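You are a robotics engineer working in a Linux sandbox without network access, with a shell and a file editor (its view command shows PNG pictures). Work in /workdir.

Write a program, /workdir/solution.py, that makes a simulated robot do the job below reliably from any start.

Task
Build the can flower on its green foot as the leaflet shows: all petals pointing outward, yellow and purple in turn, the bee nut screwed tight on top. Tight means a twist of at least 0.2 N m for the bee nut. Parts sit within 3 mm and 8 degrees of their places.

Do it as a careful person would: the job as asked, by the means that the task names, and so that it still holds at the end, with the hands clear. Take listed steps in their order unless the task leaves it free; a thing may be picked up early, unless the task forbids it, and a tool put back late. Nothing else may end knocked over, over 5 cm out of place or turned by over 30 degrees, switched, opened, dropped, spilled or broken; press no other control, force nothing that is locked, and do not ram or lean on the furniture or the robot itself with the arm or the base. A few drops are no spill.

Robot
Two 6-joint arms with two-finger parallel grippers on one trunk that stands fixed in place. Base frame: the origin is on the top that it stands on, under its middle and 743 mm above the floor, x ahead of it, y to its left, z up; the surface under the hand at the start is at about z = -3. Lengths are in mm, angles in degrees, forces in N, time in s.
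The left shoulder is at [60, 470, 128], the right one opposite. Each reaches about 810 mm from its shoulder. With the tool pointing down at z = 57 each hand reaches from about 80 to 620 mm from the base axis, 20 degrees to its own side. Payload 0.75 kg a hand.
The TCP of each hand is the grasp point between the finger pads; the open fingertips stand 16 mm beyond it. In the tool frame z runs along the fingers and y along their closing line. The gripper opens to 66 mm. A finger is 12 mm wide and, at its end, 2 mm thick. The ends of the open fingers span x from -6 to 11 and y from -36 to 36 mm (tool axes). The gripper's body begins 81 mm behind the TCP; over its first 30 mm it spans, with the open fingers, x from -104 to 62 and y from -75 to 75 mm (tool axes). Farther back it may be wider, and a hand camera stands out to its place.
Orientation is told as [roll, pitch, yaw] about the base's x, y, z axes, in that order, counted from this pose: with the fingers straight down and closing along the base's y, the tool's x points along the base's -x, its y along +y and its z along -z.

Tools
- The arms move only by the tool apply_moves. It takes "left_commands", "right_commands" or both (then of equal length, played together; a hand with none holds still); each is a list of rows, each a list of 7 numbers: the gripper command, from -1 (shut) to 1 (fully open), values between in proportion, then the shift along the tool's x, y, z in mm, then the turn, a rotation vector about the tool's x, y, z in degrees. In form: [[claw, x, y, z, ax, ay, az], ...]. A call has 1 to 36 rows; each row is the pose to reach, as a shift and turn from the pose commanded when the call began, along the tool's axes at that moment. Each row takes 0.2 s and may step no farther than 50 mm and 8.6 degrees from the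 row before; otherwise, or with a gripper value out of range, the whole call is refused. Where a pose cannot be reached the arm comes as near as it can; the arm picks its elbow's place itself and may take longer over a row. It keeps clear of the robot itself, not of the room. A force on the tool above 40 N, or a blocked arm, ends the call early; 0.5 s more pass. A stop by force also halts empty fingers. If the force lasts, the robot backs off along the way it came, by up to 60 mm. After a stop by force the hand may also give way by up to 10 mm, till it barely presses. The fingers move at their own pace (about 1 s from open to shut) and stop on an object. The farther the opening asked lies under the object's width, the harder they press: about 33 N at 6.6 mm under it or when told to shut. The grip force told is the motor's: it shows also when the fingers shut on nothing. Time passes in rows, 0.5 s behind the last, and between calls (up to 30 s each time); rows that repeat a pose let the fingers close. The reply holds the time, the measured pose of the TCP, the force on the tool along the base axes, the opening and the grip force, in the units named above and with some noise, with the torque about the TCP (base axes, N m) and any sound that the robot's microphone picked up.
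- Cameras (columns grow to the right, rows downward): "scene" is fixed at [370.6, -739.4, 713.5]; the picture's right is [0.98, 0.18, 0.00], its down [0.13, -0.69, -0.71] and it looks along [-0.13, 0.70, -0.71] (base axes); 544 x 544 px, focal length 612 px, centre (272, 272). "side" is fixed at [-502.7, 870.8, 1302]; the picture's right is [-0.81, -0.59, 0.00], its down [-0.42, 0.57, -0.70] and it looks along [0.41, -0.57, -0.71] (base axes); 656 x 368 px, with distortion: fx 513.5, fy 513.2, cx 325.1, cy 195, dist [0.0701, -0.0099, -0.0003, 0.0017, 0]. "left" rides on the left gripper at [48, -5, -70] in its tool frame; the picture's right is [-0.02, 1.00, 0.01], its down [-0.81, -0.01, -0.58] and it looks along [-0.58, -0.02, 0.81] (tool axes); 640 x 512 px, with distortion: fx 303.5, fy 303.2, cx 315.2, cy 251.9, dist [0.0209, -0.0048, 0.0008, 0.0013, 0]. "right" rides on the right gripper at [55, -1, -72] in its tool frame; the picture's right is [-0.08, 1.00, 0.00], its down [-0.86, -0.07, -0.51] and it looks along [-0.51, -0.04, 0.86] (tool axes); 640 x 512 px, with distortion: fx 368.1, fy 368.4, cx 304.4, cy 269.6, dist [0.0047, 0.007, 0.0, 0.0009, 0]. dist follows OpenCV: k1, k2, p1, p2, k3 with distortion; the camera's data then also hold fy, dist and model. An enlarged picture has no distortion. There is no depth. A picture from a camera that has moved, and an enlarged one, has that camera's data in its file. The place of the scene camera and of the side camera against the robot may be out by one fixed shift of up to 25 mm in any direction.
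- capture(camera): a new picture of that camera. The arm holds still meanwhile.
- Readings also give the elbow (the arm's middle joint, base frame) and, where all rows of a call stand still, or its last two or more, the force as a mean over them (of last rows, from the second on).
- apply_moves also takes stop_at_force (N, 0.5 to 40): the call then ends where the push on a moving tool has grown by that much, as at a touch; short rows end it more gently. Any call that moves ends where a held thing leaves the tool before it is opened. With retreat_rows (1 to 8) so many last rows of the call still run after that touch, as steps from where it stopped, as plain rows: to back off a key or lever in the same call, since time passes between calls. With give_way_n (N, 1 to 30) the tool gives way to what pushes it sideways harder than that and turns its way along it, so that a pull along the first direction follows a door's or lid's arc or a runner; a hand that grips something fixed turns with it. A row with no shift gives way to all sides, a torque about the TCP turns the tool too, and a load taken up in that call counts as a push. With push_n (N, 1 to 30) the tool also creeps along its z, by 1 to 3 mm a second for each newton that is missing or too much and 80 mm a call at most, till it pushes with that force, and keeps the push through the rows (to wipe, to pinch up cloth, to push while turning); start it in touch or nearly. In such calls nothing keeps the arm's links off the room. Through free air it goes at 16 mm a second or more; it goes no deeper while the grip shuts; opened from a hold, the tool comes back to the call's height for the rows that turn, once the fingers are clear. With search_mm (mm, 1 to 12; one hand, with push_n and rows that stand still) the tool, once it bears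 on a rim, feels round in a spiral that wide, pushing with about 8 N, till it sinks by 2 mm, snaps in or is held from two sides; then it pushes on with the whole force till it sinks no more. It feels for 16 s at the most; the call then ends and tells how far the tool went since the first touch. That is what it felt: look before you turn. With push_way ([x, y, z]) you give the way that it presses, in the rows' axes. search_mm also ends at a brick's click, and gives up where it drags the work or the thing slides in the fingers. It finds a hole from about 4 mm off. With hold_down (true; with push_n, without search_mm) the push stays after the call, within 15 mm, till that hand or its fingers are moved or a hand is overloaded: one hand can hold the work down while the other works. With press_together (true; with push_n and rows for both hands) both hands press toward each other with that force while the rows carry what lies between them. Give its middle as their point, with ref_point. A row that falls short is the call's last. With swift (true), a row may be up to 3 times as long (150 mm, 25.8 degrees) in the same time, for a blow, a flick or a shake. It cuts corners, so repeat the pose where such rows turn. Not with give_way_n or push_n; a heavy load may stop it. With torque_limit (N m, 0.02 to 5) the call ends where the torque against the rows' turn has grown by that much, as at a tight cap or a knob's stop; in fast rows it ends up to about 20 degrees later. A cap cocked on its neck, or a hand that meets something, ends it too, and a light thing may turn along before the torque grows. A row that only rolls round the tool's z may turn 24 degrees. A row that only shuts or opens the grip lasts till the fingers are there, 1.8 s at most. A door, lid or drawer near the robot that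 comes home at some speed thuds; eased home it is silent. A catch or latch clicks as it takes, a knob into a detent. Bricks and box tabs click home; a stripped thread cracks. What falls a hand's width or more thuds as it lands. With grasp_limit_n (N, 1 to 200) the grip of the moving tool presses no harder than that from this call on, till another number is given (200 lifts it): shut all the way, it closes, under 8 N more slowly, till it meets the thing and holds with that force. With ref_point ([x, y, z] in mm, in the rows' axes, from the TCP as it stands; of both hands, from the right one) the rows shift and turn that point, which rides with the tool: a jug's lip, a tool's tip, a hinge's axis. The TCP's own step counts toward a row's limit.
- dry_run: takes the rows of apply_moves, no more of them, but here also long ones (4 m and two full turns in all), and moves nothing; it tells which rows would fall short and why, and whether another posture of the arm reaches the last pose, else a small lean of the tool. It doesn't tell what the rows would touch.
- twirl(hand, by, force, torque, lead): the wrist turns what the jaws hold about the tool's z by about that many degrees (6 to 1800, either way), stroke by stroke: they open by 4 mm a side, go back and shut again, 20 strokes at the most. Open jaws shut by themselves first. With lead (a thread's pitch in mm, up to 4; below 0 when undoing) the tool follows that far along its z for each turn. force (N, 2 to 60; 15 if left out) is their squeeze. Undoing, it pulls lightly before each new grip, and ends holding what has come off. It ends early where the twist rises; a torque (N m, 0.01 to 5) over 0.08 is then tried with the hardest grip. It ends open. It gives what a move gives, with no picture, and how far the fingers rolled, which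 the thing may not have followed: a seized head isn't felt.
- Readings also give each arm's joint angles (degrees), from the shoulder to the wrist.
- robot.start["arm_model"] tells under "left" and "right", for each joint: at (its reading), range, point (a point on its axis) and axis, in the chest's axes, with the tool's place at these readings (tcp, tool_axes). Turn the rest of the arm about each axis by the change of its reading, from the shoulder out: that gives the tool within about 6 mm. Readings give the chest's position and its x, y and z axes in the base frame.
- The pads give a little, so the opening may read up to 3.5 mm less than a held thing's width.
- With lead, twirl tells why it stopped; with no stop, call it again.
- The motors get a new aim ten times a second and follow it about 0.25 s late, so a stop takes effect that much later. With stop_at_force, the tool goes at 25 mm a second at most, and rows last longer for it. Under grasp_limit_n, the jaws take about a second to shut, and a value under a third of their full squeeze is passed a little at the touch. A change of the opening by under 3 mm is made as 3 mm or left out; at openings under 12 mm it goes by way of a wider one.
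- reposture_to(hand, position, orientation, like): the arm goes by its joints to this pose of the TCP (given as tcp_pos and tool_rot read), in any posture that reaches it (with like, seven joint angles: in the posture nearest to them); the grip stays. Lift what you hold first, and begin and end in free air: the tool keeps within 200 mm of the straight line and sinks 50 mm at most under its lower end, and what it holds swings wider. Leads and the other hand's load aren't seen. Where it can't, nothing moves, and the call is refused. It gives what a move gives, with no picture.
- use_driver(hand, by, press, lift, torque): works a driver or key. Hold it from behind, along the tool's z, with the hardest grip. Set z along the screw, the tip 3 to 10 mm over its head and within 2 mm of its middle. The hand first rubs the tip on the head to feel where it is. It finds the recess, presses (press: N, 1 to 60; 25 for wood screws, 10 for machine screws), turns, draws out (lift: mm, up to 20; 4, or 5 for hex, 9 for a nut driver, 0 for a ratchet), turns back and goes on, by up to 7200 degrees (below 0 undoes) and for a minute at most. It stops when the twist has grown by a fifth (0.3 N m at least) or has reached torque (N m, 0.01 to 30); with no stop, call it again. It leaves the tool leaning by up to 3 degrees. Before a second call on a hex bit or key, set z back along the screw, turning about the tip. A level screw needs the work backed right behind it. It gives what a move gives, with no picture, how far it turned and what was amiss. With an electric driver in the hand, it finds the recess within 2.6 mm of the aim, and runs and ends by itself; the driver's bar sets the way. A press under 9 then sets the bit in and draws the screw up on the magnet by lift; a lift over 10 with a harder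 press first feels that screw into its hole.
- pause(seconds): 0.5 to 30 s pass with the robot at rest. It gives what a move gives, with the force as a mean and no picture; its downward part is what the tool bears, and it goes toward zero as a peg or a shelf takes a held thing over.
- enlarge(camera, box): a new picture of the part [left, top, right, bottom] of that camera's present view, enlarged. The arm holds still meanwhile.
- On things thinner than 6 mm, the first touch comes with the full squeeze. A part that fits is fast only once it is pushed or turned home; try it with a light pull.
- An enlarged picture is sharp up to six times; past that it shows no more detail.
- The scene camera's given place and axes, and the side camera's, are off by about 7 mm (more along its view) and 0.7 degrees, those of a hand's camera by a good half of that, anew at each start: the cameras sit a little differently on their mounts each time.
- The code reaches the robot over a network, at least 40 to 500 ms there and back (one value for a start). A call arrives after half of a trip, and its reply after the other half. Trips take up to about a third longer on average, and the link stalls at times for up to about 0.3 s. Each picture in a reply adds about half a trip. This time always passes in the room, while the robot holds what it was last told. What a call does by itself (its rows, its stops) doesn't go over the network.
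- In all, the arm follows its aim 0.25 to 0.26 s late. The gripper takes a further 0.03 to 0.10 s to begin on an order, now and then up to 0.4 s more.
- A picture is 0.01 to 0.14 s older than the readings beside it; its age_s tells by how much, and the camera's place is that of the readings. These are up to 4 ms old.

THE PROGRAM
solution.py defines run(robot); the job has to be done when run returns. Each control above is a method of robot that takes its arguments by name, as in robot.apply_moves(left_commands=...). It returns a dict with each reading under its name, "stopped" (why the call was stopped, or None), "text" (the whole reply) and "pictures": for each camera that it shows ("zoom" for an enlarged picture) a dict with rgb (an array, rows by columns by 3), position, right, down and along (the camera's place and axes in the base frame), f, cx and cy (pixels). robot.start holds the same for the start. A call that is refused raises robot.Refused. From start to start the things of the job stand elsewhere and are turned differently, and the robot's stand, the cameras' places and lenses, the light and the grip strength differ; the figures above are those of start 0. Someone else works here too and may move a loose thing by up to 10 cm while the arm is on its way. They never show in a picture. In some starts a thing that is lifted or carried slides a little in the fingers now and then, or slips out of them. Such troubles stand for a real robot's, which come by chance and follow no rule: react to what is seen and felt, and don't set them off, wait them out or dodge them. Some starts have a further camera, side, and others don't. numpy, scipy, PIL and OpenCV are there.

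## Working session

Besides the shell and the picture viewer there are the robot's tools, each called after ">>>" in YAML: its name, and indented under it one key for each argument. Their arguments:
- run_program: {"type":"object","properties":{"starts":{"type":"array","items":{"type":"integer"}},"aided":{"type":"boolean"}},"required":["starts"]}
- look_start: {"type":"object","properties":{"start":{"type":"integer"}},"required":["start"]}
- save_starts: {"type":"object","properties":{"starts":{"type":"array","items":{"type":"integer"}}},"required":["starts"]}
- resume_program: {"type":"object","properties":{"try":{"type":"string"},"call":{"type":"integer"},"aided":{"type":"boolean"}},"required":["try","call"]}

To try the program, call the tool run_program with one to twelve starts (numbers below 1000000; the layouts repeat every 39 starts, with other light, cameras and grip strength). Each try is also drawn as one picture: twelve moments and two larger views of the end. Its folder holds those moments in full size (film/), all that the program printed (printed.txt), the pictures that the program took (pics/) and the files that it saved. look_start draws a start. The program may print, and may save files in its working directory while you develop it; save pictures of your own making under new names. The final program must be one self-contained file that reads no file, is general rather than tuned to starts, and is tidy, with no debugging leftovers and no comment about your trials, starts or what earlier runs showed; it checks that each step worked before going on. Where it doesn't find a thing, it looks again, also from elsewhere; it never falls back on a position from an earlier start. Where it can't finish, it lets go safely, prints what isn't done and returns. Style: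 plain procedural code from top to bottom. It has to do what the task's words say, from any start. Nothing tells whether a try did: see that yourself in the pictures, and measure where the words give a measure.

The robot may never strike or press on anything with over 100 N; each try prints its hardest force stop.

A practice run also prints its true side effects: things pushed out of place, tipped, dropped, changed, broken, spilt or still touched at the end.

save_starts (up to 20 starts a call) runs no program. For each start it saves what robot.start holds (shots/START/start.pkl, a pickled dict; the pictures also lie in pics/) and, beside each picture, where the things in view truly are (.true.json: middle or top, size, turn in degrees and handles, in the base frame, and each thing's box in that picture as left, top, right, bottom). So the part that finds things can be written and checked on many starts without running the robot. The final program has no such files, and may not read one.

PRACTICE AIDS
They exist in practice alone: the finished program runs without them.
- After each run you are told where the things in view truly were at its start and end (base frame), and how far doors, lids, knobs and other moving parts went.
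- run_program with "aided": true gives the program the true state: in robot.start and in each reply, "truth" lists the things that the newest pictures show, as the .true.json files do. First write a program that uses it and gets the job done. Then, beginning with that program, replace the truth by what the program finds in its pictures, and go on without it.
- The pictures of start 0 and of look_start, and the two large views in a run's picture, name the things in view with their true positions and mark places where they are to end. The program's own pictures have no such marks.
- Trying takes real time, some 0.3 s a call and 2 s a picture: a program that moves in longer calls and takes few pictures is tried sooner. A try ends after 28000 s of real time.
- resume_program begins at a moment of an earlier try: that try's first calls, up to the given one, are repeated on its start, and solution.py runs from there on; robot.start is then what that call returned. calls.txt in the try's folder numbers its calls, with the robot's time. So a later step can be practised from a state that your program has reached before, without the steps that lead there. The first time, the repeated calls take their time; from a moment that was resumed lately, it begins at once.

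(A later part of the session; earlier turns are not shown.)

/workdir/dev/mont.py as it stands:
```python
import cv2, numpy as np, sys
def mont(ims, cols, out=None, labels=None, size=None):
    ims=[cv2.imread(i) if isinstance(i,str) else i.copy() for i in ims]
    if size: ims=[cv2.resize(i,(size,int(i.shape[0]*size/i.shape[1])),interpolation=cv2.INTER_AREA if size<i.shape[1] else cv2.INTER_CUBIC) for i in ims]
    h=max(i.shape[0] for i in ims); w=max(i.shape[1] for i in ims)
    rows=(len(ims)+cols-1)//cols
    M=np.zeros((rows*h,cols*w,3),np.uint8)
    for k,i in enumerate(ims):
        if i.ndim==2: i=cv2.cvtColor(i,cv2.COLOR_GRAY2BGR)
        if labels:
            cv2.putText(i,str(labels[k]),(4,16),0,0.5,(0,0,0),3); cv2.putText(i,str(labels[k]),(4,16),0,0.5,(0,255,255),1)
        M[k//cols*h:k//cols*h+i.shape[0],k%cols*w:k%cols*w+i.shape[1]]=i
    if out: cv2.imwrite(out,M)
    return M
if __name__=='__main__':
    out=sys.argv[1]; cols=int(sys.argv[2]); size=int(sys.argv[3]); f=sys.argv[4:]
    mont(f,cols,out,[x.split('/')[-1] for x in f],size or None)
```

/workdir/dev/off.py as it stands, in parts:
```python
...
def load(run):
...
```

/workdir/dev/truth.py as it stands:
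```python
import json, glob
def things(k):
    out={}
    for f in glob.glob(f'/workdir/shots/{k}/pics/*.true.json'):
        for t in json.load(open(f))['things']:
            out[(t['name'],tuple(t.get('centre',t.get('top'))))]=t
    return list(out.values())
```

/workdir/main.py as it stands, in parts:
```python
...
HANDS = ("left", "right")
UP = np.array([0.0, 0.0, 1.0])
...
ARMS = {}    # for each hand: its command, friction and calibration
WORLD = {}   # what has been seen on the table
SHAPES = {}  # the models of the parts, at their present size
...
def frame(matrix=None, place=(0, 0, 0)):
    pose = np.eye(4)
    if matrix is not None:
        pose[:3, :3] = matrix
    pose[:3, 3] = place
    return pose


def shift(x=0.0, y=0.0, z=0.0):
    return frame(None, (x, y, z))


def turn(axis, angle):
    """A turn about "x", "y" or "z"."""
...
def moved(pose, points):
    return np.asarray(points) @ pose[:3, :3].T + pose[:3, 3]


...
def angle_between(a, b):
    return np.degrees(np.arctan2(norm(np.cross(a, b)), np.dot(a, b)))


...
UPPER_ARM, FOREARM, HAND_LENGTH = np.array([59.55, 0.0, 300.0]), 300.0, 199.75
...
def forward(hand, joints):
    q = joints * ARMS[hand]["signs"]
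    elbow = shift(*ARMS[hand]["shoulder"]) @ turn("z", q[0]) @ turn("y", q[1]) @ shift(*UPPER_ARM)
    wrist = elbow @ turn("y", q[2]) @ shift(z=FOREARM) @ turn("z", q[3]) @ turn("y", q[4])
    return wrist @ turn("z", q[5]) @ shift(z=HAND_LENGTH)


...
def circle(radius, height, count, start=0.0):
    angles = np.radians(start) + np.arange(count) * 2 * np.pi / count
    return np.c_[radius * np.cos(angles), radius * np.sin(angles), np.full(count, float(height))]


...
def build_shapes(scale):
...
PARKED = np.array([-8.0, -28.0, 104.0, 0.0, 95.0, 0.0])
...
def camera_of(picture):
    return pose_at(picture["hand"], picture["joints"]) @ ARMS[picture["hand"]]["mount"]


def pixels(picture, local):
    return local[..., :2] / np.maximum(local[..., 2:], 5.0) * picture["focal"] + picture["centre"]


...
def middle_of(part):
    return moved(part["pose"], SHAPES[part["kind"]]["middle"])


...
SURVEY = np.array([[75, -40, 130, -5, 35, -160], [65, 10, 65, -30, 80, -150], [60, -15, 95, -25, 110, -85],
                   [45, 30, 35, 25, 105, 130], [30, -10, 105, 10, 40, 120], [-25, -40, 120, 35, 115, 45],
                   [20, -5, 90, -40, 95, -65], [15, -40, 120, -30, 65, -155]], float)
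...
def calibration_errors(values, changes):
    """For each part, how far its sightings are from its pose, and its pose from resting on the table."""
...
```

```bash
cd /workdir
cat > dev/d1.py <<'E'
from off import *
def state(run):
    f=sorted(glob.glob(f'/workdir/runs/{run}/state_*.pkl'),key=lambda f:int(f.split('_')[-1][:-4]))[0]
    W,A=pickle.load(open(f,'rb')); WORLD.update(W); ARMS.update(A); build_shapes(W['scale'])
if __name__=='__main__':
  for k in sys.argv[1:]:
    L,P=load(k); state(k)
    T={}
    for n,kk,d,c in L:
        for t in (d.get('truth') or []):
            T[(t['name'],tuple(np.round(t.get('centre',t.get('top')))))]=t
    T=list(T.values())
    print(k,WORLD['calibration'],len(T))
    E=calibration_errors(WORLD['calibration'],np.zeros((len(WORLD['parts']),6))); i=0
    for p in WORLD['parts']:
        m=middle_of(p); t=min(T,key=lambda t:norm(np.array(t.get('centre',t.get('top')))-m))
        e=E[i:i+1+len(p['sightings'])]; i+=len(e)
        print('%-12s %-7s'%(p['kind'],p['colour']),m.round(1),'tilt %.1f low %.1f'%(angle_between(p['pose'][:3,2],UP),moved(p['pose'],SHAPES[p['kind']]['hull'])[:,2].min()-WORLD['table']),t['name'][:12],(m-t.get('centre',t.get('top'))).round(1),''.join(s['hand'][0] for s in p['sightings']),np.round([s['score'] for s in p['sightings']],2),norm(e,axis=1).round(1))
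E
export OMP_NUM_THREADS=1; cd dev && python3 d1.py 015_start0 015_start38 015_start15
```

```text
015_start0 [-0.09  0.34  0.33 -1.58 -1.01 -1.62  2.93 -4.25  8.45 -0.36 -0.05 -0.09  1.15  0.6  -0.55 -0.74 -3.2   4.94  1.68 -1.87  5.37 -0.05 -0.18 -0.1  -6.53 97.35] 16
foot         green   [154.   50.5  67.6] tilt 0.1 low -0.2 flower foot [ 6.   1.5 -3.4] rllr [0.96 0.95 0.94 0.92] [ 1.2 15.9  2.6  3.6  3. ]
small petal  teal    [385.4 290.7   4.4] tilt 0.1 low 0.5 small petal [-31.6  82.7  -2.6] lll [0.95 0.89 0.85] [1.  2.2 2.7 1.5]
small petal  teal    [493.  100.4   3.6] tilt 0.3 low -0.2 small slotte [79.  35.4 -4.4] lll [0.94 0.86 0.79] [0.5 0.8 1.2 1.4]
small petal  teal    [294.8  58.2   3.9] tilt 0.2 low 0.0 large petal [ 5.8 61.2  4.9] rll [0.94 0.93 0.84] [0.1 2.6 4.2 2.7]
small petal  teal    [242.2 -66.9   4.4] tilt 0.3 low 0.6 spacer bead [ 2.2 64.1  0.4] lr [0.94 0.87] [1.2 1.7 2. ]
large petal  yellow  [349.8 -97.6  -4.7] tilt 22.9 low -0.1 large petal [ 7.8  4.4 -3.7] llrr [0.93 0.93 0.87 0.84] [0.3 1.5 1.9 1.6 3.8]
large petal  yellow  [ 117.6 -231.4   -4.4] tilt 22.5 low 0.0 large petal [ 8.6 -0.4 -3.4] rr [0.93 0.88] [0.2 1.4 1.4]
large petal  purple  [ 430.9 -210.4   -4.8] tilt 22.5 low -0.4 large petal [ 8.9  5.6 -3.8] rrlr [0.92 0.91 0.83 0.81] [0.8 1.5 3.7 5.  1.4]
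small petal  teal    [421.5 212.8   3.9] tilt 0.1 low -0.0 small petal [ 4.5  4.8 -3.1] llll [0.92 0.91 0.91 0.9 ] [0.1 2.7 1.4 2.8 1.5]
large petal  yellow  [ 209.3 -360.4    6.1] tilt 175.4 low 2.8 large petal [11.3  0.6 -0.9] r [0.92] [0. 0.]
small disc   wood    [419.9  69.6   4. ] tilt 0.1 low -0.3 small slotte [ 5.9  4.6 -4. ] llrl [0.92 0.91 0.91 0.89] [1.7 1.5 2.4 2.9 1.4]
small petal  teal    [ 425.  -117.3    3.8] tilt 0.2 low -0.0 small petal [ 8.   4.7 -3.2] rlrrl [0.91 0.89 0.86 0.85 0.85] [0.2 3.  2.  2.1 2.9 2.9]
large disc   wood    [ 347.  -222.3    4.1] tilt 0.0 low -0.1 large slotte [ 9.   3.7 -3.9] rrr [0.91 0.91 0.89] [0.6 9.7 1.5 1.6]
spacer       white   [ 247.2 -128.1    0.4] tilt 0.0 low 0.1 spacer bead [ 7.2  2.9 -3.6] rrl [0.89 0.87 0.83] [0.4 0.9 1.6 1.8]
large petal  purple  [295.6   0.2  -4.6] tilt 22.9 low 0.0 large petal [ 6.6  3.2 -3.6] lrl [0.86 0.82 0.8 ] [0.3 2.7 3.1 4. ]
large petal  purple  [145.1 -99.9  -4.3] tilt 22.9 low 0.3 large petal [ 7.1  1.1 -3.3] lrr [0.86 0.82 0.8 ] [0.7 3.5 2.3 4.2]
leaves       green   [413.3 -21.1  -0.6] tilt 0.0 low 0.1 pair of leav [ 6.3  4.9 -3.6] lrlrr [0.85 0.81 0.81 0.78 0.76] [0.7 2.  6.4 2.  4.5 2.2]
dome         orange  [ 477.7 -360.1   -0.8] tilt 0.0 low -0.2 domed bead [12.7  5.9 -3.8] rrr [0.84 0.82 0.78] [0.8 1.2 0.7 2.1]
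bead         green   [183.4 150.1   4.2] tilt 0.0 low 0.1 long stem be [ 5.4  2.1 -3.8] lll [0.81 0.81 0.79] [0.4 1.  2.  3.9]
bee          brass   [107.8 181.5   6.7] tilt 0.0 low 0.0 long stem be [-70.2  33.5  -1.3] lll [0.77 0.71 0.63] [0.5 4.4 3.7 7.9]
bead         green   [238.6  22.8   4.3] tilt 0.1 low 0.1 long stem be [ 6.6  2.8 -3.7] rl [0.76 0.75] [1.2 3.8 2.2]
large petal  yellow  [143.2 -25.2 -43.7] tilt 85.4 low -52.2 large petal [  5.2  75.8 -42.7] l [0.61] [0. 0.]
015_start38 [-0.23  0.08  0.42 -0.62  1.42 -1.91  0.37 -1.52 -4.43 -0.23 -0.02 -0.03  0.26  0.45 -0.21  0.52  0.57  3.87 -4.29  0.58  2.23 -0.42  0.2   0.25 -8.71 93.66] 16
large petal  yellow  [154.3  53.8  -5.6] tilt 22.6 low 1.1 large petal [-4.7  1.8 -1.6] rlrlr [0.96 0.96 0.94 0.9  0.89] [2.3 3.3 2.7 3.  2.8 1.2]
large petal  yellow  [ 484.3 -106.    -6.1] tilt 22.6 low 0.6 large petal [-3.7  4.  -2.1] rllrr [0.96 0.94 0.92 0.87 0.86] [1.3 1.2 1.4 2.5 1.8 0.7]
foot         green   [337.  284.1  62.5] tilt 0.1 low -0.4 flower foot [-6.   3.1 -2.5] lllll [0.95 0.93 0.91 0.91 0.82] [1.7 3.4 2.8 3.4 4.3 4.7]
large petal  purple  [291.2 -63.5  -5.3] tilt 22.4 low 1.4 large petal [-3.8  2.5 -1.3] rrrll [0.93 0.91 0.9  0.88 0.87] [2.8 1.1 1.3 3.9 4.9 1.6]
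large disc   wood    [331.6 160.7   1.6] tilt 0.1 low -0.1 large slotte [-5.4  3.7 -2.4] lll [0.91 0.9  0.85] [0.8 1.8 1.4 1. ]
large petal  yellow  [429.2  38.8  -6.2] tilt 22.3 low 0.4 large petal [-4.8  3.8 -2.2] llrrr [0.91 0.88 0.83 0.78 0.7 ] [0.9 2.5 2.2 2.  1.5 1.1]
small petal  teal    [461.  447.3   1.4] tilt 90.2 low -0.6 small slotte [26.  35.3 -2.6] llll [0.91 0.86 0.81 0.78] [0.  2.1 2.4 4.3 3.9]
small disc   wood    [427.8 416.1   1.4] tilt 0.1 low -0.3 small slotte [-7.2  4.1 -2.6] llll [0.9  0.89 0.89 0.83] [1.8 1.7 2.3 1.7 2.8]
spacer       white   [414.9 609.7  -2.3] tilt 0.0 low -0.1 spacer bead [-8.1  3.7 -2.3] ll [0.89 0.85] [0.7 2.2 2.7]
small petal  teal    [472.9 651.    1.1] tilt 0.1 low -0.2 small petal [-8.1  4.  -2.9] ll [0.89 0.86] [0.5 1.6 1.8]
large petal  purple  [438.7 160.2  -6.5] tilt 21.9 low -0.1 large petal [-5.3  3.2 -2.5] rll [0.89 0.87 0.79] [0.7 0.9 2.4 1.3]
small petal  teal    [314.  420.3   1.3] tilt 0.4 low -0.1 long stem be [ 28.  -17.7  -2.7] ll [0.88 0.88] [0.4 1.2 1.1]
small petal  teal    [430.2 252.9   1.5] tilt 0.3 low 0.1 domed bead [ -9.8 -84.1   2.5] ll [0.88 0.87] [0.3 1.5 1.9]
small petal  teal    [238.1 481.4   1.1] tilt 0.3 low -0.2 small petal [-6.9  3.4 -2.9] lll [0.88 0.85 0.85] [0.4 1.6 1.8 1.5]
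large petal  purple  [565.8  -8.6  -6.8] tilt 22.9 low 0.1 large petal [-4.2  4.4 -2.8] rlr [0.86 0.81 0.8 ] [0.4 1.7 3.4 1.5]
bead         green   [123.7 249.8   1.7] tilt 0.0 low 0.1 long stem be [-6.3  1.8 -2.3] ll [0.85 0.74] [0.7 2.  4.1]
bead         green   [279.4 441.    1.6] tilt 0.0 low 0.0 long stem be [-6.6  3.  -2.4] lll [0.85 0.83 0.81] [0.2 2.  3.  1.5]
small petal  teal    [186.7 598.1   1.2] tilt 0.2 low -0.1 small petal [-58.3 120.1  -2.8] ll [0.84 0.83] [0.3 0.6 1.2]
bee          brass   [490.  387.1   3.9] tilt 0.0 low -0.1 small slotte [ 55.  -24.9  -0.1] lll [0.83 0.78 0.77] [0.5 6.4 2.2 2.3]
dome         orange  [433.3 341.4  -3.1] tilt 0.0 low -0.1 domed bead [-6.7  4.4 -2.1] lll [0.82 0.81 0.78] [0.4 1.2 1.5 2.9]
leaves       green   [217.5 313.2  -2.9] tilt 0.0 low 0.2 pair of leav [-6.5  3.2 -1.9] lll [0.79 0.78 0.76] [1.  2.6 2.3 3.4]
015_start15 [ 0.12  0.08 -0.25 -1.33  0.17  0.33  4.19  2.39 -6.23 -0.1  -0.06 -0.15  0.63  0.04 -0.46 -1.28 -0.53 -0.11 -0.46  1.83  4.3   0.25 -0.14 -0.1  -2.2  94.92] 16
spacer       white   [160.8 213.9   4.2] tilt 0.1 low -0.3 spacer bead [1.8 0.9 1.2] llr [0.99 0.84 0.82] [1.4 2.2 1.4 1.9]
dome         orange  [268.4 -61.5   3.5] tilt 0.0 low -0.0 domed bead [2.4 0.5 1.5] rrl [0.98 0.87 0.75] [0.4 1.5 1.8 1.2]
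small disc   wood    [206.1 132.3   8.1] tilt 0.0 low -0.1 small slotte [2.1 1.3 1.1] lllr [0.96 0.95 0.94 0.88] [0.5 1.5 0.5 2.2 1.3]
foot         green   [365.3 -33.9  70. ] tilt 0.0 low -0.2 flower foot [2.3 1.1 1. ] rlrrl [0.95 0.92 0.9  0.89 0.89] [0.9 3.  3.7 4.8 1.7 2.4]
small petal  teal    [299.2 135.7   7.9] tilt 0.2 low -0.0 small petal [2.2 1.7 0.9] llr [0.95 0.85 0.79] [0.2 2.9 2.2 1.4]
small petal  teal    [396.2 143.7   8. ] tilt 1.0 low 0.1 small petal [99.2  9.7  1. ] ll [0.94 0.87] [0.7 2.3 2.1]
large petal  yellow  [201.3 -82.8  -0.2] tilt 22.5 low -0.1 large petal [3.3 1.2 0.8] lrrl [0.93 0.9  0.85 0.77] [0.2 2.5 0.8 3.4 4.9]
small petal  teal    [151.7  -2.9   7.7] tilt 0.5 low -0.2 large petal [-46.3  81.1   8.7] rll [0.93 0.87 0.83] [0.6 1.4 1.4 1.1]
small petal  teal    [87.6 60.1  8.1] tilt 0.3 low 0.2 small slotte [-116.4  -70.9    1.1] rlll [0.93 0.9  0.86 0.84] [0.4 3.1 1.3 1.9 1. ]
large petal  purple  [  31.4 -166.3   -0.7] tilt 22.9 low -0.3 large petal [ 3.4 -0.3  0.3] rrlr [0.93 0.89 0.88 0.88] [0.8 1.3 1.1 4.3 2.5]
large disc   wood    [ 317.6 -161.7    8.5] tilt 0.0 low 0.2 large slotte [3.6 1.3 1.5] rrlr [0.92 0.91 0.88 0.84] [1.2 0.7 2.  1.  1.6]
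small petal  teal    [341.2 351.3   7.9] tilt 0.6 low -0.1 small petal [-101.8    1.3    0.9] l [0.91] [0.4 0.4]
small petal  teal    [443.6 352.1   7.8] tilt 0.4 low -0.2 small petal [0.6 2.1 0.8] lll [0.91 0.89 0.84] [0.5 1.6 1.9 2.1]
large petal  yellow  [ 242.9 -321.9   -0.1] tilt 22.5 low 0.0 large petal [3.9 0.1 0.9] rrrr [0.9  0.9  0.87 0.72] [0.2 1.9 3.6 2.6 8.3]
large petal  purple  [ 373.3 -294.2    8.3] tilt 174.5 low 1.0 large petal [3.3 0.8 2.3] rrr [0.89 0.89 0.84] [0.  2.5 2.4 2.1]
bead         green   [ 98.2 281.2   8.2] tilt 0.0 low -0.1 long stem be [1.2 1.2 1.2] ll [0.87 0.68] [0.4 1.7 1.2]
large petal  yellow  [ 216.  -233.3   -0.3] tilt 22.8 low -0.0 large petal [3.  0.7 0.7] rrr [0.86 0.85 0.85] [0.2 1.  2.1 1.7]
large petal  purple  [ 418.9 -286.    12.2] tilt 90.3 low 0.6 large petal [3.9 1.  2.2] rrrr [0.84 0.78 0.77 0.76] [0.  3.  2.6 2.6 4.1]
leaves       green   [473.  -27.1   3.9] tilt 0.2 low 0.4 pair of leav [3.  1.9 1.9] llrlrl [0.84 0.8  0.76 0.75 0.72 0.69] [2.8 3.2 2.9 5.9 5.2 5.2 2. ]
bee          brass   [545.6 321.1  10.7] tilt 0.1 low 0.1 small petal [102.6 -28.9   3.7] llll [0.83 0.82 0.78 0.78] [0.6 3.4 3.2 4.1 3.1]
bead         green   [ 406.7 -147.2    8.4] tilt 0.1 low 0.2 long stem be [3.7 1.8 1.4] rrl [0.82 0.78 0.78] [1.1 4.2 2.5 1.5]
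```

```bash
cd /workdir/dev && cat > d2.py <<'E'
from d1 import *
from truth import things
for a,b in ((0,39),(1,40),(2,41)):
    A={t['name']:t for t in things(a)};B={t['name']:t for t in things(b)}
    for n in ('flower foot','domed bead','spacer bead'):
        if n in A and n in B: print(a,b,n,A[n].get('centre'),B[n].get('centre'))
for k in sys.argv[1:]:
    L,P=load(k); state(k)
    WORLD['parts']=[p for p in WORLD['parts'] if p['pose'][2,3]>-20 and p['kind']!='bee']
    sh={h:ARMS[h]['shoulder'].copy() for h in HANDS}; print(k,sh)
    usual = np.r_[np.zeros(24), -4, 96.5]
    spreads = np.r_[np.tile([2, 1, 1, 4, 2, 4, 2.5, 2.5, 3.5, 0.4, 0.4, 0.4], 2), 6, 3]
    n=len(WORLD['parts'])
    for mode in (0,1):
        def f(x):
            ARMS['left']['shoulder']=sh['left']+x[26:29]*mode
            E=calibration_errors(x[:26],x[29:].reshape(-1,6)); E=E/np.sqrt(np.hypot(1,norm(E,axis=1)/3))[:,None]
            return np.r_[E.ravel(),(x[:26]-usual)/spreads,x[26:29]/5,x[29:]/100]
        r=least_squares(f,np.r_[WORLD['calibration'],np.zeros(3+6*n)],max_nfev=5,diff_step=None)
        C=np.sqrt(np.diag(inv(r.jac.T@r.jac)))
        print(mode,round(2*r.cost),r.x[:29]); 
        if not mode: print('   sd',C[:29])
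E
export OMP_NUM_THREADS=1; time python3 d2.py 015_start0 015_start38 015_start15
```

```text
0 39 flower foot [148.0, 49.0, 71.0] [148.0, 49.0, 71.0]
0 39 domed bead [465.0, -366.0, 3.0] [465.0, -366.0, 3.0]
0 39 spacer bead [240.0, -131.0, 4.0] [240.0, -131.0, 4.0]
1 40 flower foot [383.0, 240.0, 73.0] [383.0, 240.0, 73.0]
1 40 domed bead [499.0, 371.0, 5.0] [499.0, 371.0, 5.0]
1 40 spacer bead [233.0, 445.0, 6.0] [233.0, 446.0, 6.0]
2 41 flower foot [290.0, 106.0, 71.0] [290.0, 106.0, 71.0]
2 41 domed bead [366.0, -7.0, 4.0] [366.0, -7.0, 4.0]
2 41 spacer bead [70.0, 59.0, 5.0] [70.0, 59.0, 5.0]
015_start0 {'left': array([ 60., 470., 128.]), 'right': array([  60., -470.,  128.])}
0 391 [-0.1   0.31  0.36 -1.57 -1.02 -1.63  2.97 -4.28  8.58 -0.36 -0.05 -0.09  1.17  0.66 -0.59 -0.76 -3.19  4.95  1.72 -1.95  5.39 -0.06 -0.17 -0.09 -6.75 97.36 -0.    0.    0.  ]
   sd [0.04 0.07 0.06 0.03 0.03 0.4  0.42 0.33 0.24 0.04 0.23 0.32 0.04 0.08 0.07 0.03 0.04 0.4  0.48 0.39 0.29 0.05 0.2  0.34 0.36 0.06 5.   5.   5.  ]
1 366 [-0.14  0.19  0.32 -1.51 -0.96 -1.67  2.85 -4.19  7.99 -0.34 -0.02 -0.06  1.18  0.8  -0.54 -0.84 -3.23  5.01  1.71 -1.95  6.38 -0.09 -0.14 -0.07 -8.93 97.34  0.47 -0.45 -4.12]
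015_start38 {'left': array([ 60., 470., 128.]), 'right': array([  60., -470.,  128.])}
0 304 [-0.24  0.1   0.41 -0.61  1.43 -1.91  0.34 -1.53 -4.47 -0.23 -0.02 -0.03  0.26  0.46 -0.22  0.53  0.57  3.86 -4.3   0.54  2.2  -0.43  0.2   0.25 -8.64 93.63 -0.   -0.    0.  ]
   sd [0.04 0.05 0.04 0.02 0.02 0.4  0.4  0.23 0.19 0.05 0.24 0.31 0.05 0.09 0.07 0.03 0.04 0.4  0.55 0.43 0.37 0.06 0.23 0.33 0.26 0.05 5.   5.   5.  ]
1 300 [-0.24  0.14  0.41 -0.62  1.42 -1.91  0.36 -1.53 -4.35 -0.24 -0.02 -0.03  0.18  0.34 -0.22  0.57  0.62  3.8  -4.48  0.78  2.22 -0.4   0.19  0.25 -7.35 93.61  0.15 -0.45  1.55]
015_start15 {'left': array([ 60., 470., 128.]), 'right': array([  60., -470.,  128.])}
0 340 [ 0.11  0.13 -0.3  -1.31  0.19  0.35  3.93  2.25 -6.39 -0.1  -0.03 -0.13  0.61 -0.01 -0.43 -1.27 -0.53 -0.12 -0.47  1.85  4.33  0.25 -0.14 -0.1  -2.02 94.88  0.    0.    0.  ]
   sd [0.04 0.07 0.06 0.03 0.03 0.4  0.43 0.33 0.25 0.04 0.22 0.33 0.04 0.08 0.06 0.03 0.03 0.4  0.45 0.28 0.23 0.04 0.25 0.31 0.33 0.05 5.   5.   5.  ]
1 287 [ 0.11 -0.02 -0.03 -1.38  0.12  0.36  4.45  2.7  -4.97 -0.11 -0.09 -0.17  0.54 -0.18 -0.24 -1.26 -0.57 -0.15 -0.64  2.39  4.64  0.3  -0.14 -0.1  -1.54 94.71  0.17 -3.02  2.2 ]
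real	0m29.756s
user	0m29.685s
sys	0m0.036s
```

```bash
cd /workdir/dev && cat > d3.py <<'E'
from d1 import *
ims=[]
for k in sys.argv[1:]:
    L,P=load(k); state(k)
    for h in HANDS:
        p=pic([p for p in P if p['hand']==h and p['box']==[0,0,640,512]][3])
        for s in (-1,1):
            pts=np.array([[-2.5,s*p['gap']/2,16.5],[7.5,s*p['gap']/2,16.5]])
            uv=pixels(p,moved(inv(ARMS[h]['mount']),pts)); c=uv.mean(0).round().astype(int)
            im=cv2.resize(cv2.getRectSubPix(cv2.imread(p['file']),(51,51),tuple(map(float,c))),None,fx=5,fy=5,interpolation=cv2.INTER_CUBIC)
            for u in uv: cv2.circle(im,tuple(((u-c+25.5)*5-.5).round().astype(int)),3,(0,0,255),-1)
            ims.append(im)
cv2.imwrite('/workdir/view/a.png',np.vstack([np.hstack(ims[i::4]) for i in range(4)]))
E
export OMP_NUM_THREADS=1; python3 d3.py 015_start{0,38,15,22,9,29}
```

```text
(no output)
```

View /workdir/view/a.png

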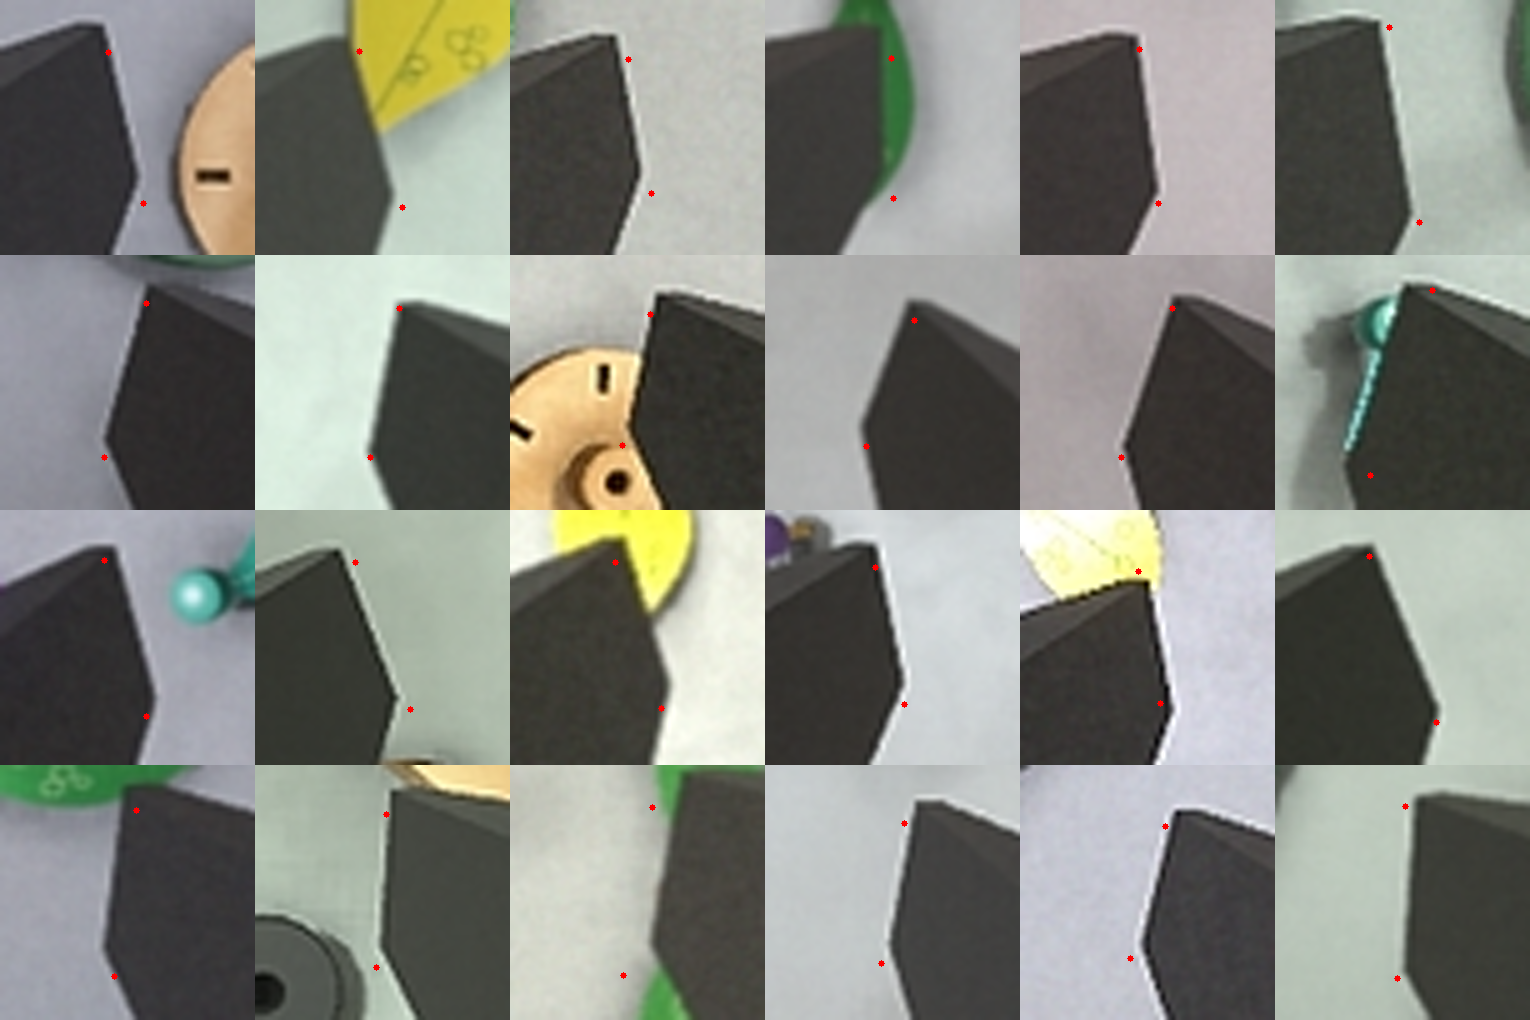

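```bash
cd /workdir/dev && cat > d4.py <<'E'
from d1 import *
EX={h:np.zeros(40) for h in HANDS}
def pose_at2(hand,joints):
    e=EX[hand]; q=(joints+ARMS[hand]['offsets'])
    r=np.radians(q)
    hand_dir=forward(hand,q)[:3,2]; w=turn('z',q[0]*ARMS[hand]['signs'][0])[:3,0]
    hx=hand_dir@w
    up=(59.55*np.cos(r[1])+300*np.sin(r[1]))/300; fo=np.sin(r[1]+r[2])
    t_w=0.25*hx; t_e=1.1*fo+t_w; t_s=2.0*up+t_e
    q=q+[0,e[0]*t_s,e[1]*t_e,0,e[2]*t_w*4,0]
    q=q+e[3:9]*r
    q=q*ARMS[hand]['signs']
    elbow = shift(*(ARMS[hand]["shoulder"]+e[9:12])) @ turn('x',e[12]*.2)@turn('y',e[13]*.2)@ turn("z", q[0]) @turn('x',e[17]*.2)@ turn("y", q[1]) @ shift(*UPPER_ARM*(1+e[14]/300))
    wrist = elbow @ turn("y", q[2]) @ shift(z=FOREARM+e[15]) @ turn("z", q[3]) @ turn("y", q[4])
    return wrist @ turn("z", q[5]) @ shift(z=HAND_LENGTH)
M.pose_at=pose_at2
def sp(s,scale=None):
    local=s['local']; e=EX[s['hand']]
    return M.camera_of(s)@frame(local[:3,:3],local[:3,3]*(scale or WORLD['scale'])/s['scale']*[1,1,1+e[16]/200])
M.sighted_pose=sp
G=dict(none=[],sag=[0,1,2],gain=[3,4,5,6,7,8],base=[9,10,11],tilt=[12,13],links=[14,15],focal=[16],skew=[17])
for k in sys.argv[1:]:
    L,P=load(k); state(k)
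    WORLD['parts']=[p for p in WORLD['parts'] if p['pose'][2,3]>-20 and p['kind']!='bee']
    usual = np.r_[np.zeros(24), -4, 96.5]
    spreads = np.r_[np.tile([2, 1, 1, 4, 2, 4, 3, 3, 5, 0.4, 0.4, 0.4], 2), 6, 3]
    n=len(WORLD['parts']); x0=np.r_[WORLD['calibration'],np.zeros(6*n+36)]
    def f(x):
        EX['left'][:18]=x[-36:-18];EX['right'][:18]=x[-18:]
        return calibration_errors(x[:26],x[26:-36].reshape(-1,6))
    E=f(x0); J=np.stack([(f(x0+d*.01)-E)*100 for d in np.eye(len(x0))],-1)
    print(k,len(E))
    for name,idx in G.items():
        sd=np.full(18,1e-4); sd[idx]=2; S=np.r_[spreads,np.full(6*n,100),sd,sd]**-2.; st=np.zeros(len(x0)); u=np.r_[usual-x0[:26],np.zeros(len(x0)-26)]
        for i in range(8):
            w=1/np.hypot(1,norm(E+J@st,axis=1)/3); A=(J*w[:,None,None]).reshape(-1,len(st)); st=np.linalg.solve(A.T@A+np.diag(S),S*u-A.T@(E*w[:,None]).ravel())
        print('  %-6s %.0f'%(name,(9*np.log1p(norm(E+J@st,axis=1)**2/9)).sum()),st[-36:-18][idx],st[-18:][idx],'dmount',st[6:9].round(1),st[18:21].round(1))
E
export OMP_NUM_THREADS=1; time python3 d4.py 015_start{0,38,15,22,9,29}
```

```text
015_start0 84
  none   335 [] [] dmount [0.1 0.  0.2] [-0.  -0.   0.1]
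  sag    301 [-0.04  0.26  0.04] [0.13 0.14 0.05] dmount [-0.1 -0.2  0.5] [0.2 0.  1. ]
  gain   236 [ 0.05 -0.    0.13 -0.03 -0.09  0.01] [ 0.31  0.33  0.16  0.34  0.13 -0.03] dmount [-0.1 -0.5  0.3] [ 0.5  0.3 -0.3]
  base   312 [ 0.08 -0.12 -1.86] [-0.08  0.12  2.18] dmount [-0.   0.1 -0.4] [-0.1 -0.1  1.1]
  tilt   307 [ 1.56 -0.17] [ 0.61 -1.62] dmount [-0.1  0.5 -0.3] [ 0.4 -0.9  0.7]
  links  320 [0.36 0.95] [-0.78 -0.76] dmount [ 0.1 -0.   0.2] [-0.1  0.1  0.1]
  focal  334 [-0.02] [1.06] dmount [0.1 0.  0.2] [-0.1  0.  -1.9]
  skew   334 [0.34] [-0.22] dmount [ 0.1 -0.1  0.1] [-0.1 -0.   0.1]
015_start38 86
  none   286 [] [] dmount [-0.1 -0.  -0.1] [-0.1 -0.   0. ]
  sag    262 [-0.05  0.66 -0.19] [-0.08 -0.63  0.1 ] dmount [-0.  -0.2  0.2] [-0.2 -0.1  0.1]
  gain   262 [-0.01 -0.16  0.03  0.11  0.16  0.01] [-0.   -0.29 -0.19 -0.1  -0.02 -0.02] dmount [-0.1  0.2 -1.3] [ 0.3 -0.4 -0.7]
  base   283 [ 0.03 -0.24  0.95] [-0.03  0.24 -0.52] dmount [-0.  -0.   0.1] [-0.3  0.3  0.1]
  tilt   238 [ 0.72 -1.84] [-0.65  0.16] dmount [-0.3 -0.1 -0. ] [ 0.3  0.1 -0.6]
  links  276 [0.23 0.92] [-0.47  0.43] dmount [-0.1  0.1 -0. ] [ 0.1  0.3 -0.1]
  focal  273 [-2.21] [0.57] dmount [0.  0.5 4.1] [-0.  -0.1 -1.2]
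  skew   284 [0.33] [-0.61] dmount [-0.  -0.  -0.1] [ 0.1 -0.   0.1]
015_start15 88
  none   315 [] [] dmount [-0.3 -0.1 -0.2] [-0.   0.   0.1]
  sag    284 [-0.07  0.28 -0.12] [-0.04  0.38 -0.18] dmount [ 0.1 -0.1  0. ] [-0.2  0.3  0.1]
  gain   249 [-0.04  0.01  0.15  0.07  0.09  0.01] [-0.02  0.12  0.06 -0.1  -0.07 -0.04] dmount [ 0.2 -0.1  1. ] [-0.2 -0.1  1.8]
  base   264 [ 0.03 -1.5   0.94] [-0.03  1.5  -1.08] dmount [0.3 0.3 1.2] [-0.2  0.6  0.4]
  tilt   273 [-0.2   0.28] [-0.14  2.33] dmount [-0.2 -0.   0.2] [-1.   0.5  0.1]
  links  269 [1.15 0.51] [0.85 1.29] dmount [ 0.3 -0.2  1.3] [0.  0.4 0.7]
  focal  309 [0.7] [-1.19] dmount [-0.2 -0.  -1.5] [-0.   0.2  2.2]
  skew   315 [-0.06] [0.27] dmount [-0.3 -0.1 -0.2] [-0.   0.   0.1]
015_start22 85
  none   319 [] [] dmount [ 0. -0.  0.] [-0.  -0.1 -0.1]
  sag    283 [-0.05  0.77 -0.31] [-0.02  0.27  0.  ] dmount [0.1 0.2 0. ] [0.2 0.2 0.6]
  gain   242 [ 0.13  0.22  0.23  0.03  0.09 -0.03] [-0.18 -0.07  0.02  0.12  0.11 -0.05] dmount [-0.1  0.4  1.3] [ 0.5  0.1 -0.1]
  base   284 [ 0.04 -1.42  0.01] [-0.03  1.42 -0.4 ] dmount [-0.2  0.6  0.7] [-0.2  0.5  0.5]
  tilt   275 [-0.65  2.05] [0.11 1.74] dmount [0.4 0.5 0.3] [-0.7  0.4  0.5]
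  links  280 [1.24 1.25] [0.72 0.16] dmount [-0.1  0.2  1. ] [-0.1  0.2  0.9]
  focal  319 [-0.09] [0.42] dmount [0.  0.  0.2] [-0.  -0.1 -0.9]
  skew   317 [-0.63] [-0.23] dmount [-0.1  0.1  0.1] [ 0.  -0.1 -0.1]
015_start9 82
  none   307 [] [] dmount [ 0.   0.1 -0. ] [0.  0.  0.1]
  sag    282 [ 0.   -0.55  0.07] [ 0.06 -0.35  0.01] dmount [ 0.   0.  -0.6] [ 0.2 -0.1 -0.6]
  gain   272 [ 0.13  0.03 -0.03 -0.08  0.   -0.02] [ 0.01  0.19  0.05  0.03  0.09 -0.02] dmount [ 0.3  0.2 -0.2] [ 0.  -0.3 -0.4]
  base   293 [0.02 0.88 0.08] [-0.02 -0.88 -0.38] dmount [-0.  -0.  -0.1] [ 0.2 -0.4 -0.3]
  tilt   282 [0.26 0.77] [-0.36  2.  ] dmount [0.  0.5 0.1] [-0.9  0.6 -0.1]
  links  291 [-0.59 -0.23] [-0.46 -0.99] dmount [-0.   0.3 -0.5] [ 0.2 -0.3 -0.2]
  focal  304 [-0.25] [-1.38] dmount [-0.   0.1  0.4] [0.2 0.1 2.7]
  skew   306 [-0.52] [0.18] dmount [ 0.1  0.1 -0. ] [0.1 0.  0.1]
015_start29 87
  none   380 [] [] dmount [ 0.1  0.3 -0.4] [-0. -0. -0.]
  sag    365 [ 0.05  0.52 -0.18] [0.08 0.14 0.03] dmount [ 0.4  0.1 -0.2] [-0.  -0.1  0.4]
  gain   323 [ 0.31  0.22  0.14  0.03  0.02 -0.02] [ 0.03  0.03  0.    0.09 -0.   -0.03] dmount [0.3 0.5 0.5] [ 0.1 -0.2  0.2]
  base   376 [-0.01  0.51  0.43] [ 0.01 -0.51 -0.3 ] dmount [ 0.1  0.2 -0.3] [-0.1 -0.1 -0.2]
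  tilt   360 [ 0.1  -0.96] [-0.18 -1.4 ] dmount [-0.1 -0.1 -0.4] [ 0.  -0.5  0. ]
  links  371 [-0.16  0.35] [-0.75 -0.88] dmount [ 0.   0.2 -0.4] [-0.1  0.  -0.3]
  focal  378 [0.82] [0.25] dmount [ 0.2  0.3 -2. ] [-0.  -0.  -0.5]
  skew   378 [-0.71] [-0.2] dmount [-0.   0.3 -0.1] [-0.  -0.1 -0. ]
real	0m13.746s
user	0m13.690s
sys	0m0.052s
```

```bash
cd /workdir/dev && cat > d5.py <<'E'
from d1 import *
N=39
EX={h:np.zeros(N) for h in HANDS}
def pose_at2(hand,joints):
    e=EX[hand]; q=(joints+ARMS[hand]['offsets'])
    r=np.radians(q)
    T=forward(hand,q); hand_dir=T[:3,2]; w=turn('z',q[0]*ARMS[hand]['signs'][0])[:3,0]
    hx=hand_dir@w
    up=(59.55*np.cos(r[1])+300*np.sin(r[1]))/300; fo=np.sin(r[1]+r[2])
    t_w=0.25*hx; t_e=1.1*fo+t_w; t_s=2.0*up+t_e
    q=q+[0,e[0]*t_s,e[1]*t_e,0,e[2]*t_w*4,0]
    i=np.abs(SURVEY-joints).sum(1).argmin(); way=np.sign(SURVEY[i]-(SURVEY[i-1] if i else PARKED))
    key=(hand,i)
    if key not in GS: 
        c=np.array([-10,0,-120,1.]); z=lambda q:(forward(hand,q)@c)[2]
        g=np.array([z(q+d*.01)-z(q) for d in np.eye(6)])*100; GS[key]=-np.tanh(g/0.1)
    q=q+e[3:9]*np.sin(r)+e[9:15]*np.cos(r)+e[15:21]*np.sin(2*r)+e[21:27]*np.cos(2*r)+e[27:33]*way+e[33:39]*GS[key]
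    return forward(hand,q)
GS={}
M.pose_at=pose_at2
G=dict(none=[],h1=list(range(3,15)),h2=list(range(15,27)),lash=list(range(27,33)),grav=list(range(33,39)))
for k in sys.argv[1:]:
    L,P=load(k); state(k); GS.clear()
    WORLD['parts']=[p for p in WORLD['parts'] if p['pose'][2,3]>-20 and p['kind']!='bee']
    usual = np.r_[np.zeros(24), -4, 96.5]
    spreads = np.r_[np.tile([2, 1, 1, 4, 2, 4, 3, 3, 5, 0.4, 0.4, 0.4], 2), 6, 3]
    n=len(WORLD['parts']); x0=np.r_[WORLD['calibration'],np.zeros(6*n+2*N)]
    def f(x):
        EX['left'][:]=x[-2*N:-N];EX['right'][:]=x[-N:]
        return calibration_errors(x[:26],x[26:-2*N].reshape(-1,6))
    E=f(x0); J=np.stack([(f(x0+d*.01)-E)*100 for d in np.eye(len(x0))],-1)
    print(k,len(E))
    for name,idx in G.items():
        sd=np.full(N,1e-4); sd[idx]=.2; S=np.r_[spreads,np.full(6*n,100),sd,sd]**-2.; st=np.zeros(len(x0)); u=np.r_[usual-x0[:26],np.zeros(len(x0)-26)]
        for i in range(8):
            w=1/np.hypot(1,norm(E+J@st,axis=1)/3); A=(J*w[:,None,None]).reshape(-1,len(st)); st=np.linalg.solve(A.T@A+np.diag(S),S*u-A.T@(E*w[:,None]).ravel())
        print('  %-6s %.0f'%(name,(9*np.log1p(norm(E+J@st,axis=1)**2/9)).sum()),st[-2*N:-N][idx],st[-N:][idx],'dmount',st[6:9].round(1),st[18:21].round(1))
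E
export OMP_NUM_THREADS=1; time python3 d5.py 015_start{0,38,15,22,9,29}
```

```text
015_start0 84
  none   335 [] [] dmount [0.1 0.  0.2] [-0.  -0.   0.1]
  h1     218 [ 0.   -0.04 -0.   -0.06 -0.09  0.06 -0.11  0.04 -0.08 -0.07  0.13 -0.04] [ 0.13  0.12  0.35  0.23 -0.09 -0.07 -0.39  0.13 -0.04  0.37 -0.1  -0.04] dmount [ 0.  -0.5  0.6] [ 0.7  0.5 -0.7]
  h2     190 [ 0.   -0.08 -0.03 -0.01  0.05 -0.13 -0.06  0.08  0.03 -0.02  0.05  0.12] [-0.16 -0.03  0.18  0.14 -0.17  0.16 -0.21  0.09 -0.16  0.37  0.24 -0.12] dmount [-0.5 -0.7 -0.3] [ 0.8  0.6 -1.7]
  lash   256 [ 0.   -0.02  0.01  0.03 -0.    0.01] [ 0.11 -0.03 -0.02 -0.04 -0.02 -0.06] dmount [-0.6 -0.  -0.8] [-0.3 -0.3 -1.4]
  grav   289 [ 0.    0.01  0.01 -0.04 -0.01 -0.04] [ 0.    0.03 -0.03 -0.25 -0.06  0.12] dmount [-0.4  0.3 -0.7] [ 0.9 -0.3 -0.8]
015_start38 86
  none   286 [] [] dmount [-0.1 -0.  -0.1] [-0.1 -0.   0. ]
  h1     208 [-0.07 -0.09 -0.24  0.06 -0.11 -0.02 -0.15  0.12 -0.01  0.34 -0.12 -0.1 ] [ 0.08 -0.09 -0.01 -0.1   0.01 -0.02  0.05  0.04  0.01 -0.07 -0.    0.05] dmount [ 0.5  0.  -1. ] [ 0.2 -0.3  0.3]
  h2     206 [-0.06 -0.06 -0.03  0.04 -0.08 -0.06 -0.04  0.1   0.12  0.15 -0.01  0.09] [ 0.04 -0.09  0.03 -0.03 -0.    0.02 -0.05  0.07  0.04 -0.02 -0.   -0.02] dmount [ 0.3  0.1 -1.7] [ 0.4 -0.3 -0.3]
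  lash   234 [ 0.   -0.07 -0.02 -0.   -0.04  0.  ] [-0.04 -0.08 -0.04 -0.01  0.02  0.03] dmount [0.3 0.1 0.2] [ 0.1 -0.4  0.3]
  grav   263 [ 0.    0.01  0.02  0.06  0.04 -0.08] [ 0.    0.01 -0.    0.09  0.07  0.12] dmount [ 0.  -0.3 -0.1] [ 0.1 -0.7  0.5]
015_start15 88
  none   315 [] [] dmount [-0.3 -0.1 -0.2] [-0.   0.   0.1]
  h1     225 [-0.08 -0.02 -0.02  0.04  0.03  0.01 -0.03  0.04 -0.11 -0.02 -0.04  0.06] [-0.02  0.05  0.31 -0.04  0.09 -0.07  0.16  0.1  -0.11  0.08 -0.02  0.02] dmount [0.1 0.  1. ] [-0.2 -0.1  1.2]
  h2     224 [-0.03 -0.02 -0.06 -0.   -0.01  0.01  0.02  0.04  0.01  0.02 -0.   -0.07] [ 0.01  0.09 -0.18  0.01  0.02  0.    0.12  0.02 -0.16  0.01 -0.17 -0.02] dmount [-0.   0.   1.1] [-0.4  0.1  1.5]
  lash   245 [ 0.04 -0.05 -0.01  0.04  0.02 -0.03] [ 0.02 -0.08  0.01 -0.    0.03 -0.04] dmount [-0.2 -0.  -0.6] [-0.2  0.1 -0.7]
  grav   271 [ 0.    0.   -0.01 -0.09 -0.09 -0.06] [ 0.   -0.   -0.01  0.02 -0.05 -0.16] dmount [-0.4 -0.1 -0.7] [-0.3 -0.2 -0.9]
015_start22 85
  none   319 [] [] dmount [ 0. -0.  0.] [-0.  -0.1 -0.1]
  h1     203 [ 0.03  0.15  0.27  0.02  0.16 -0.03 -0.15  0.14 -0.18  0.21 -0.01 -0.04] [-0.16 -0.04  0.15 -0.01  0.17 -0.01  0.01  0.08 -0.07  0.04  0.06  0.05] dmount [-0.2  0.5  1.1] [0.3 0.5 1.3]
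  h2     195 [-0.04  0.11 -0.16 -0.02  0.04  0.05 -0.04  0.16 -0.06  0.13 -0.1  -0.03] [-0.08 -0.04 -0.08 -0.05  0.1   0.04  0.09  0.16  0.03  0.03 -0.13 -0.05] dmount [-0.3  0.5  1.5] [0.4 0.4 1.6]
  lash   220 [ 0.03 -0.03  0.03 -0.05  0.   -0.01] [ 0.   -0.01  0.03  0.05  0.09 -0.03] dmount [ 0.1 -0.2  0.1] [-0.5  0.7  0.3]
  grav   297 [ 0.   -0.   -0.02  0.04 -0.02 -0.08] [ 0.    0.   -0.01  0.01  0.01 -0.23] dmount [ 0.  -0.1 -0.6] [ 0.4 -0.1 -0.4]
015_start9 82
  none   307 [] [] dmount [ 0.   0.1 -0. ] [0.  0.  0.1]
  h1     256 [ 0.07 -0.04  0.17 -0.01 -0.02 -0.03 -0.09  0.07  0.07 -0.08 -0.05 -0.02] [-0.06  0.11  0.11  0.02  0.04 -0.01 -0.06  0.14 -0.01  0.25 -0.09 -0.02] dmount [ 0.2  0.4 -0.6] [ 0.2 -0.  -0.9]
  h2     250 [ 0.03 -0.    0.01  0.02 -0.04  0.02 -0.05  0.04 -0.08 -0.05 -0.03  0.01] [-0.05  0.06  0.03 -0.04 -0.02  0.06  0.03  0.12  0.01  0.16  0.01 -0.04] dmount [ 0.1  0.5 -0.4] [ 0.1  0.  -0.4]
  lash   273 [ 0.01 -0.03 -0.02 -0.02  0.01  0.03] [ 0.01  0.07  0.   -0.03 -0.   -0.02] dmount [ 0.2  0.3 -0.2] [-0.1  0.1  0.2]
  grav   297 [ 0.   -0.   -0.02  0.01 -0.    0.13] [ 0.   -0.01 -0.01 -0.01 -0.01  0.14] dmount [0.3 0.2 0.5] [-0.1  0.2  0.6]
015_start29 87
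  none   380 [] [] dmount [ 0.1  0.3 -0.4] [-0. -0. -0.]
  h1     262 [ 0.04  0.13  0.29  0.18 -0.06  0.02 -0.42  0.1  -0.05  0.41 -0.05 -0.12] [-0.04 -0.05 -0.03  0.05 -0.03 -0.1  -0.21  0.07  0.06 -0.04  0.02 -0.  ] dmount [-0.3  0.7 -0.2] [ 0.1 -0.2 -0.2]
  h2     260 [-0.08  0.07 -0.    0.12 -0.08  0.02 -0.12  0.02 -0.13  0.24  0.03  0.07] [-0.09 -0.05  0.06  0.01  0.04  0.12 -0.05  0.06  0.03 -0.04  0.03 -0.1 ] dmount [-0.   0.7 -0.5] [-0.1  0.   0.5]
  lash   284 [ 0.1   0.04  0.02 -0.04 -0.02 -0.01] [ 0.02  0.02 -0.02 -0.01  0.01  0.02] dmount [ 0.3  0.1 -0.5] [-0.6  0.3 -0.1]
  grav   362 [ 0.    0.   -0.   -0.02 -0.05  0.05] [ 0.   -0.    0.01 -0.05  0.01  0.16] dmount [ 0.4  0.3 -0.4] [-0.1  0.2  0.6]
real	0m16.312s
user	0m16.253s
sys	0m0.040s
```

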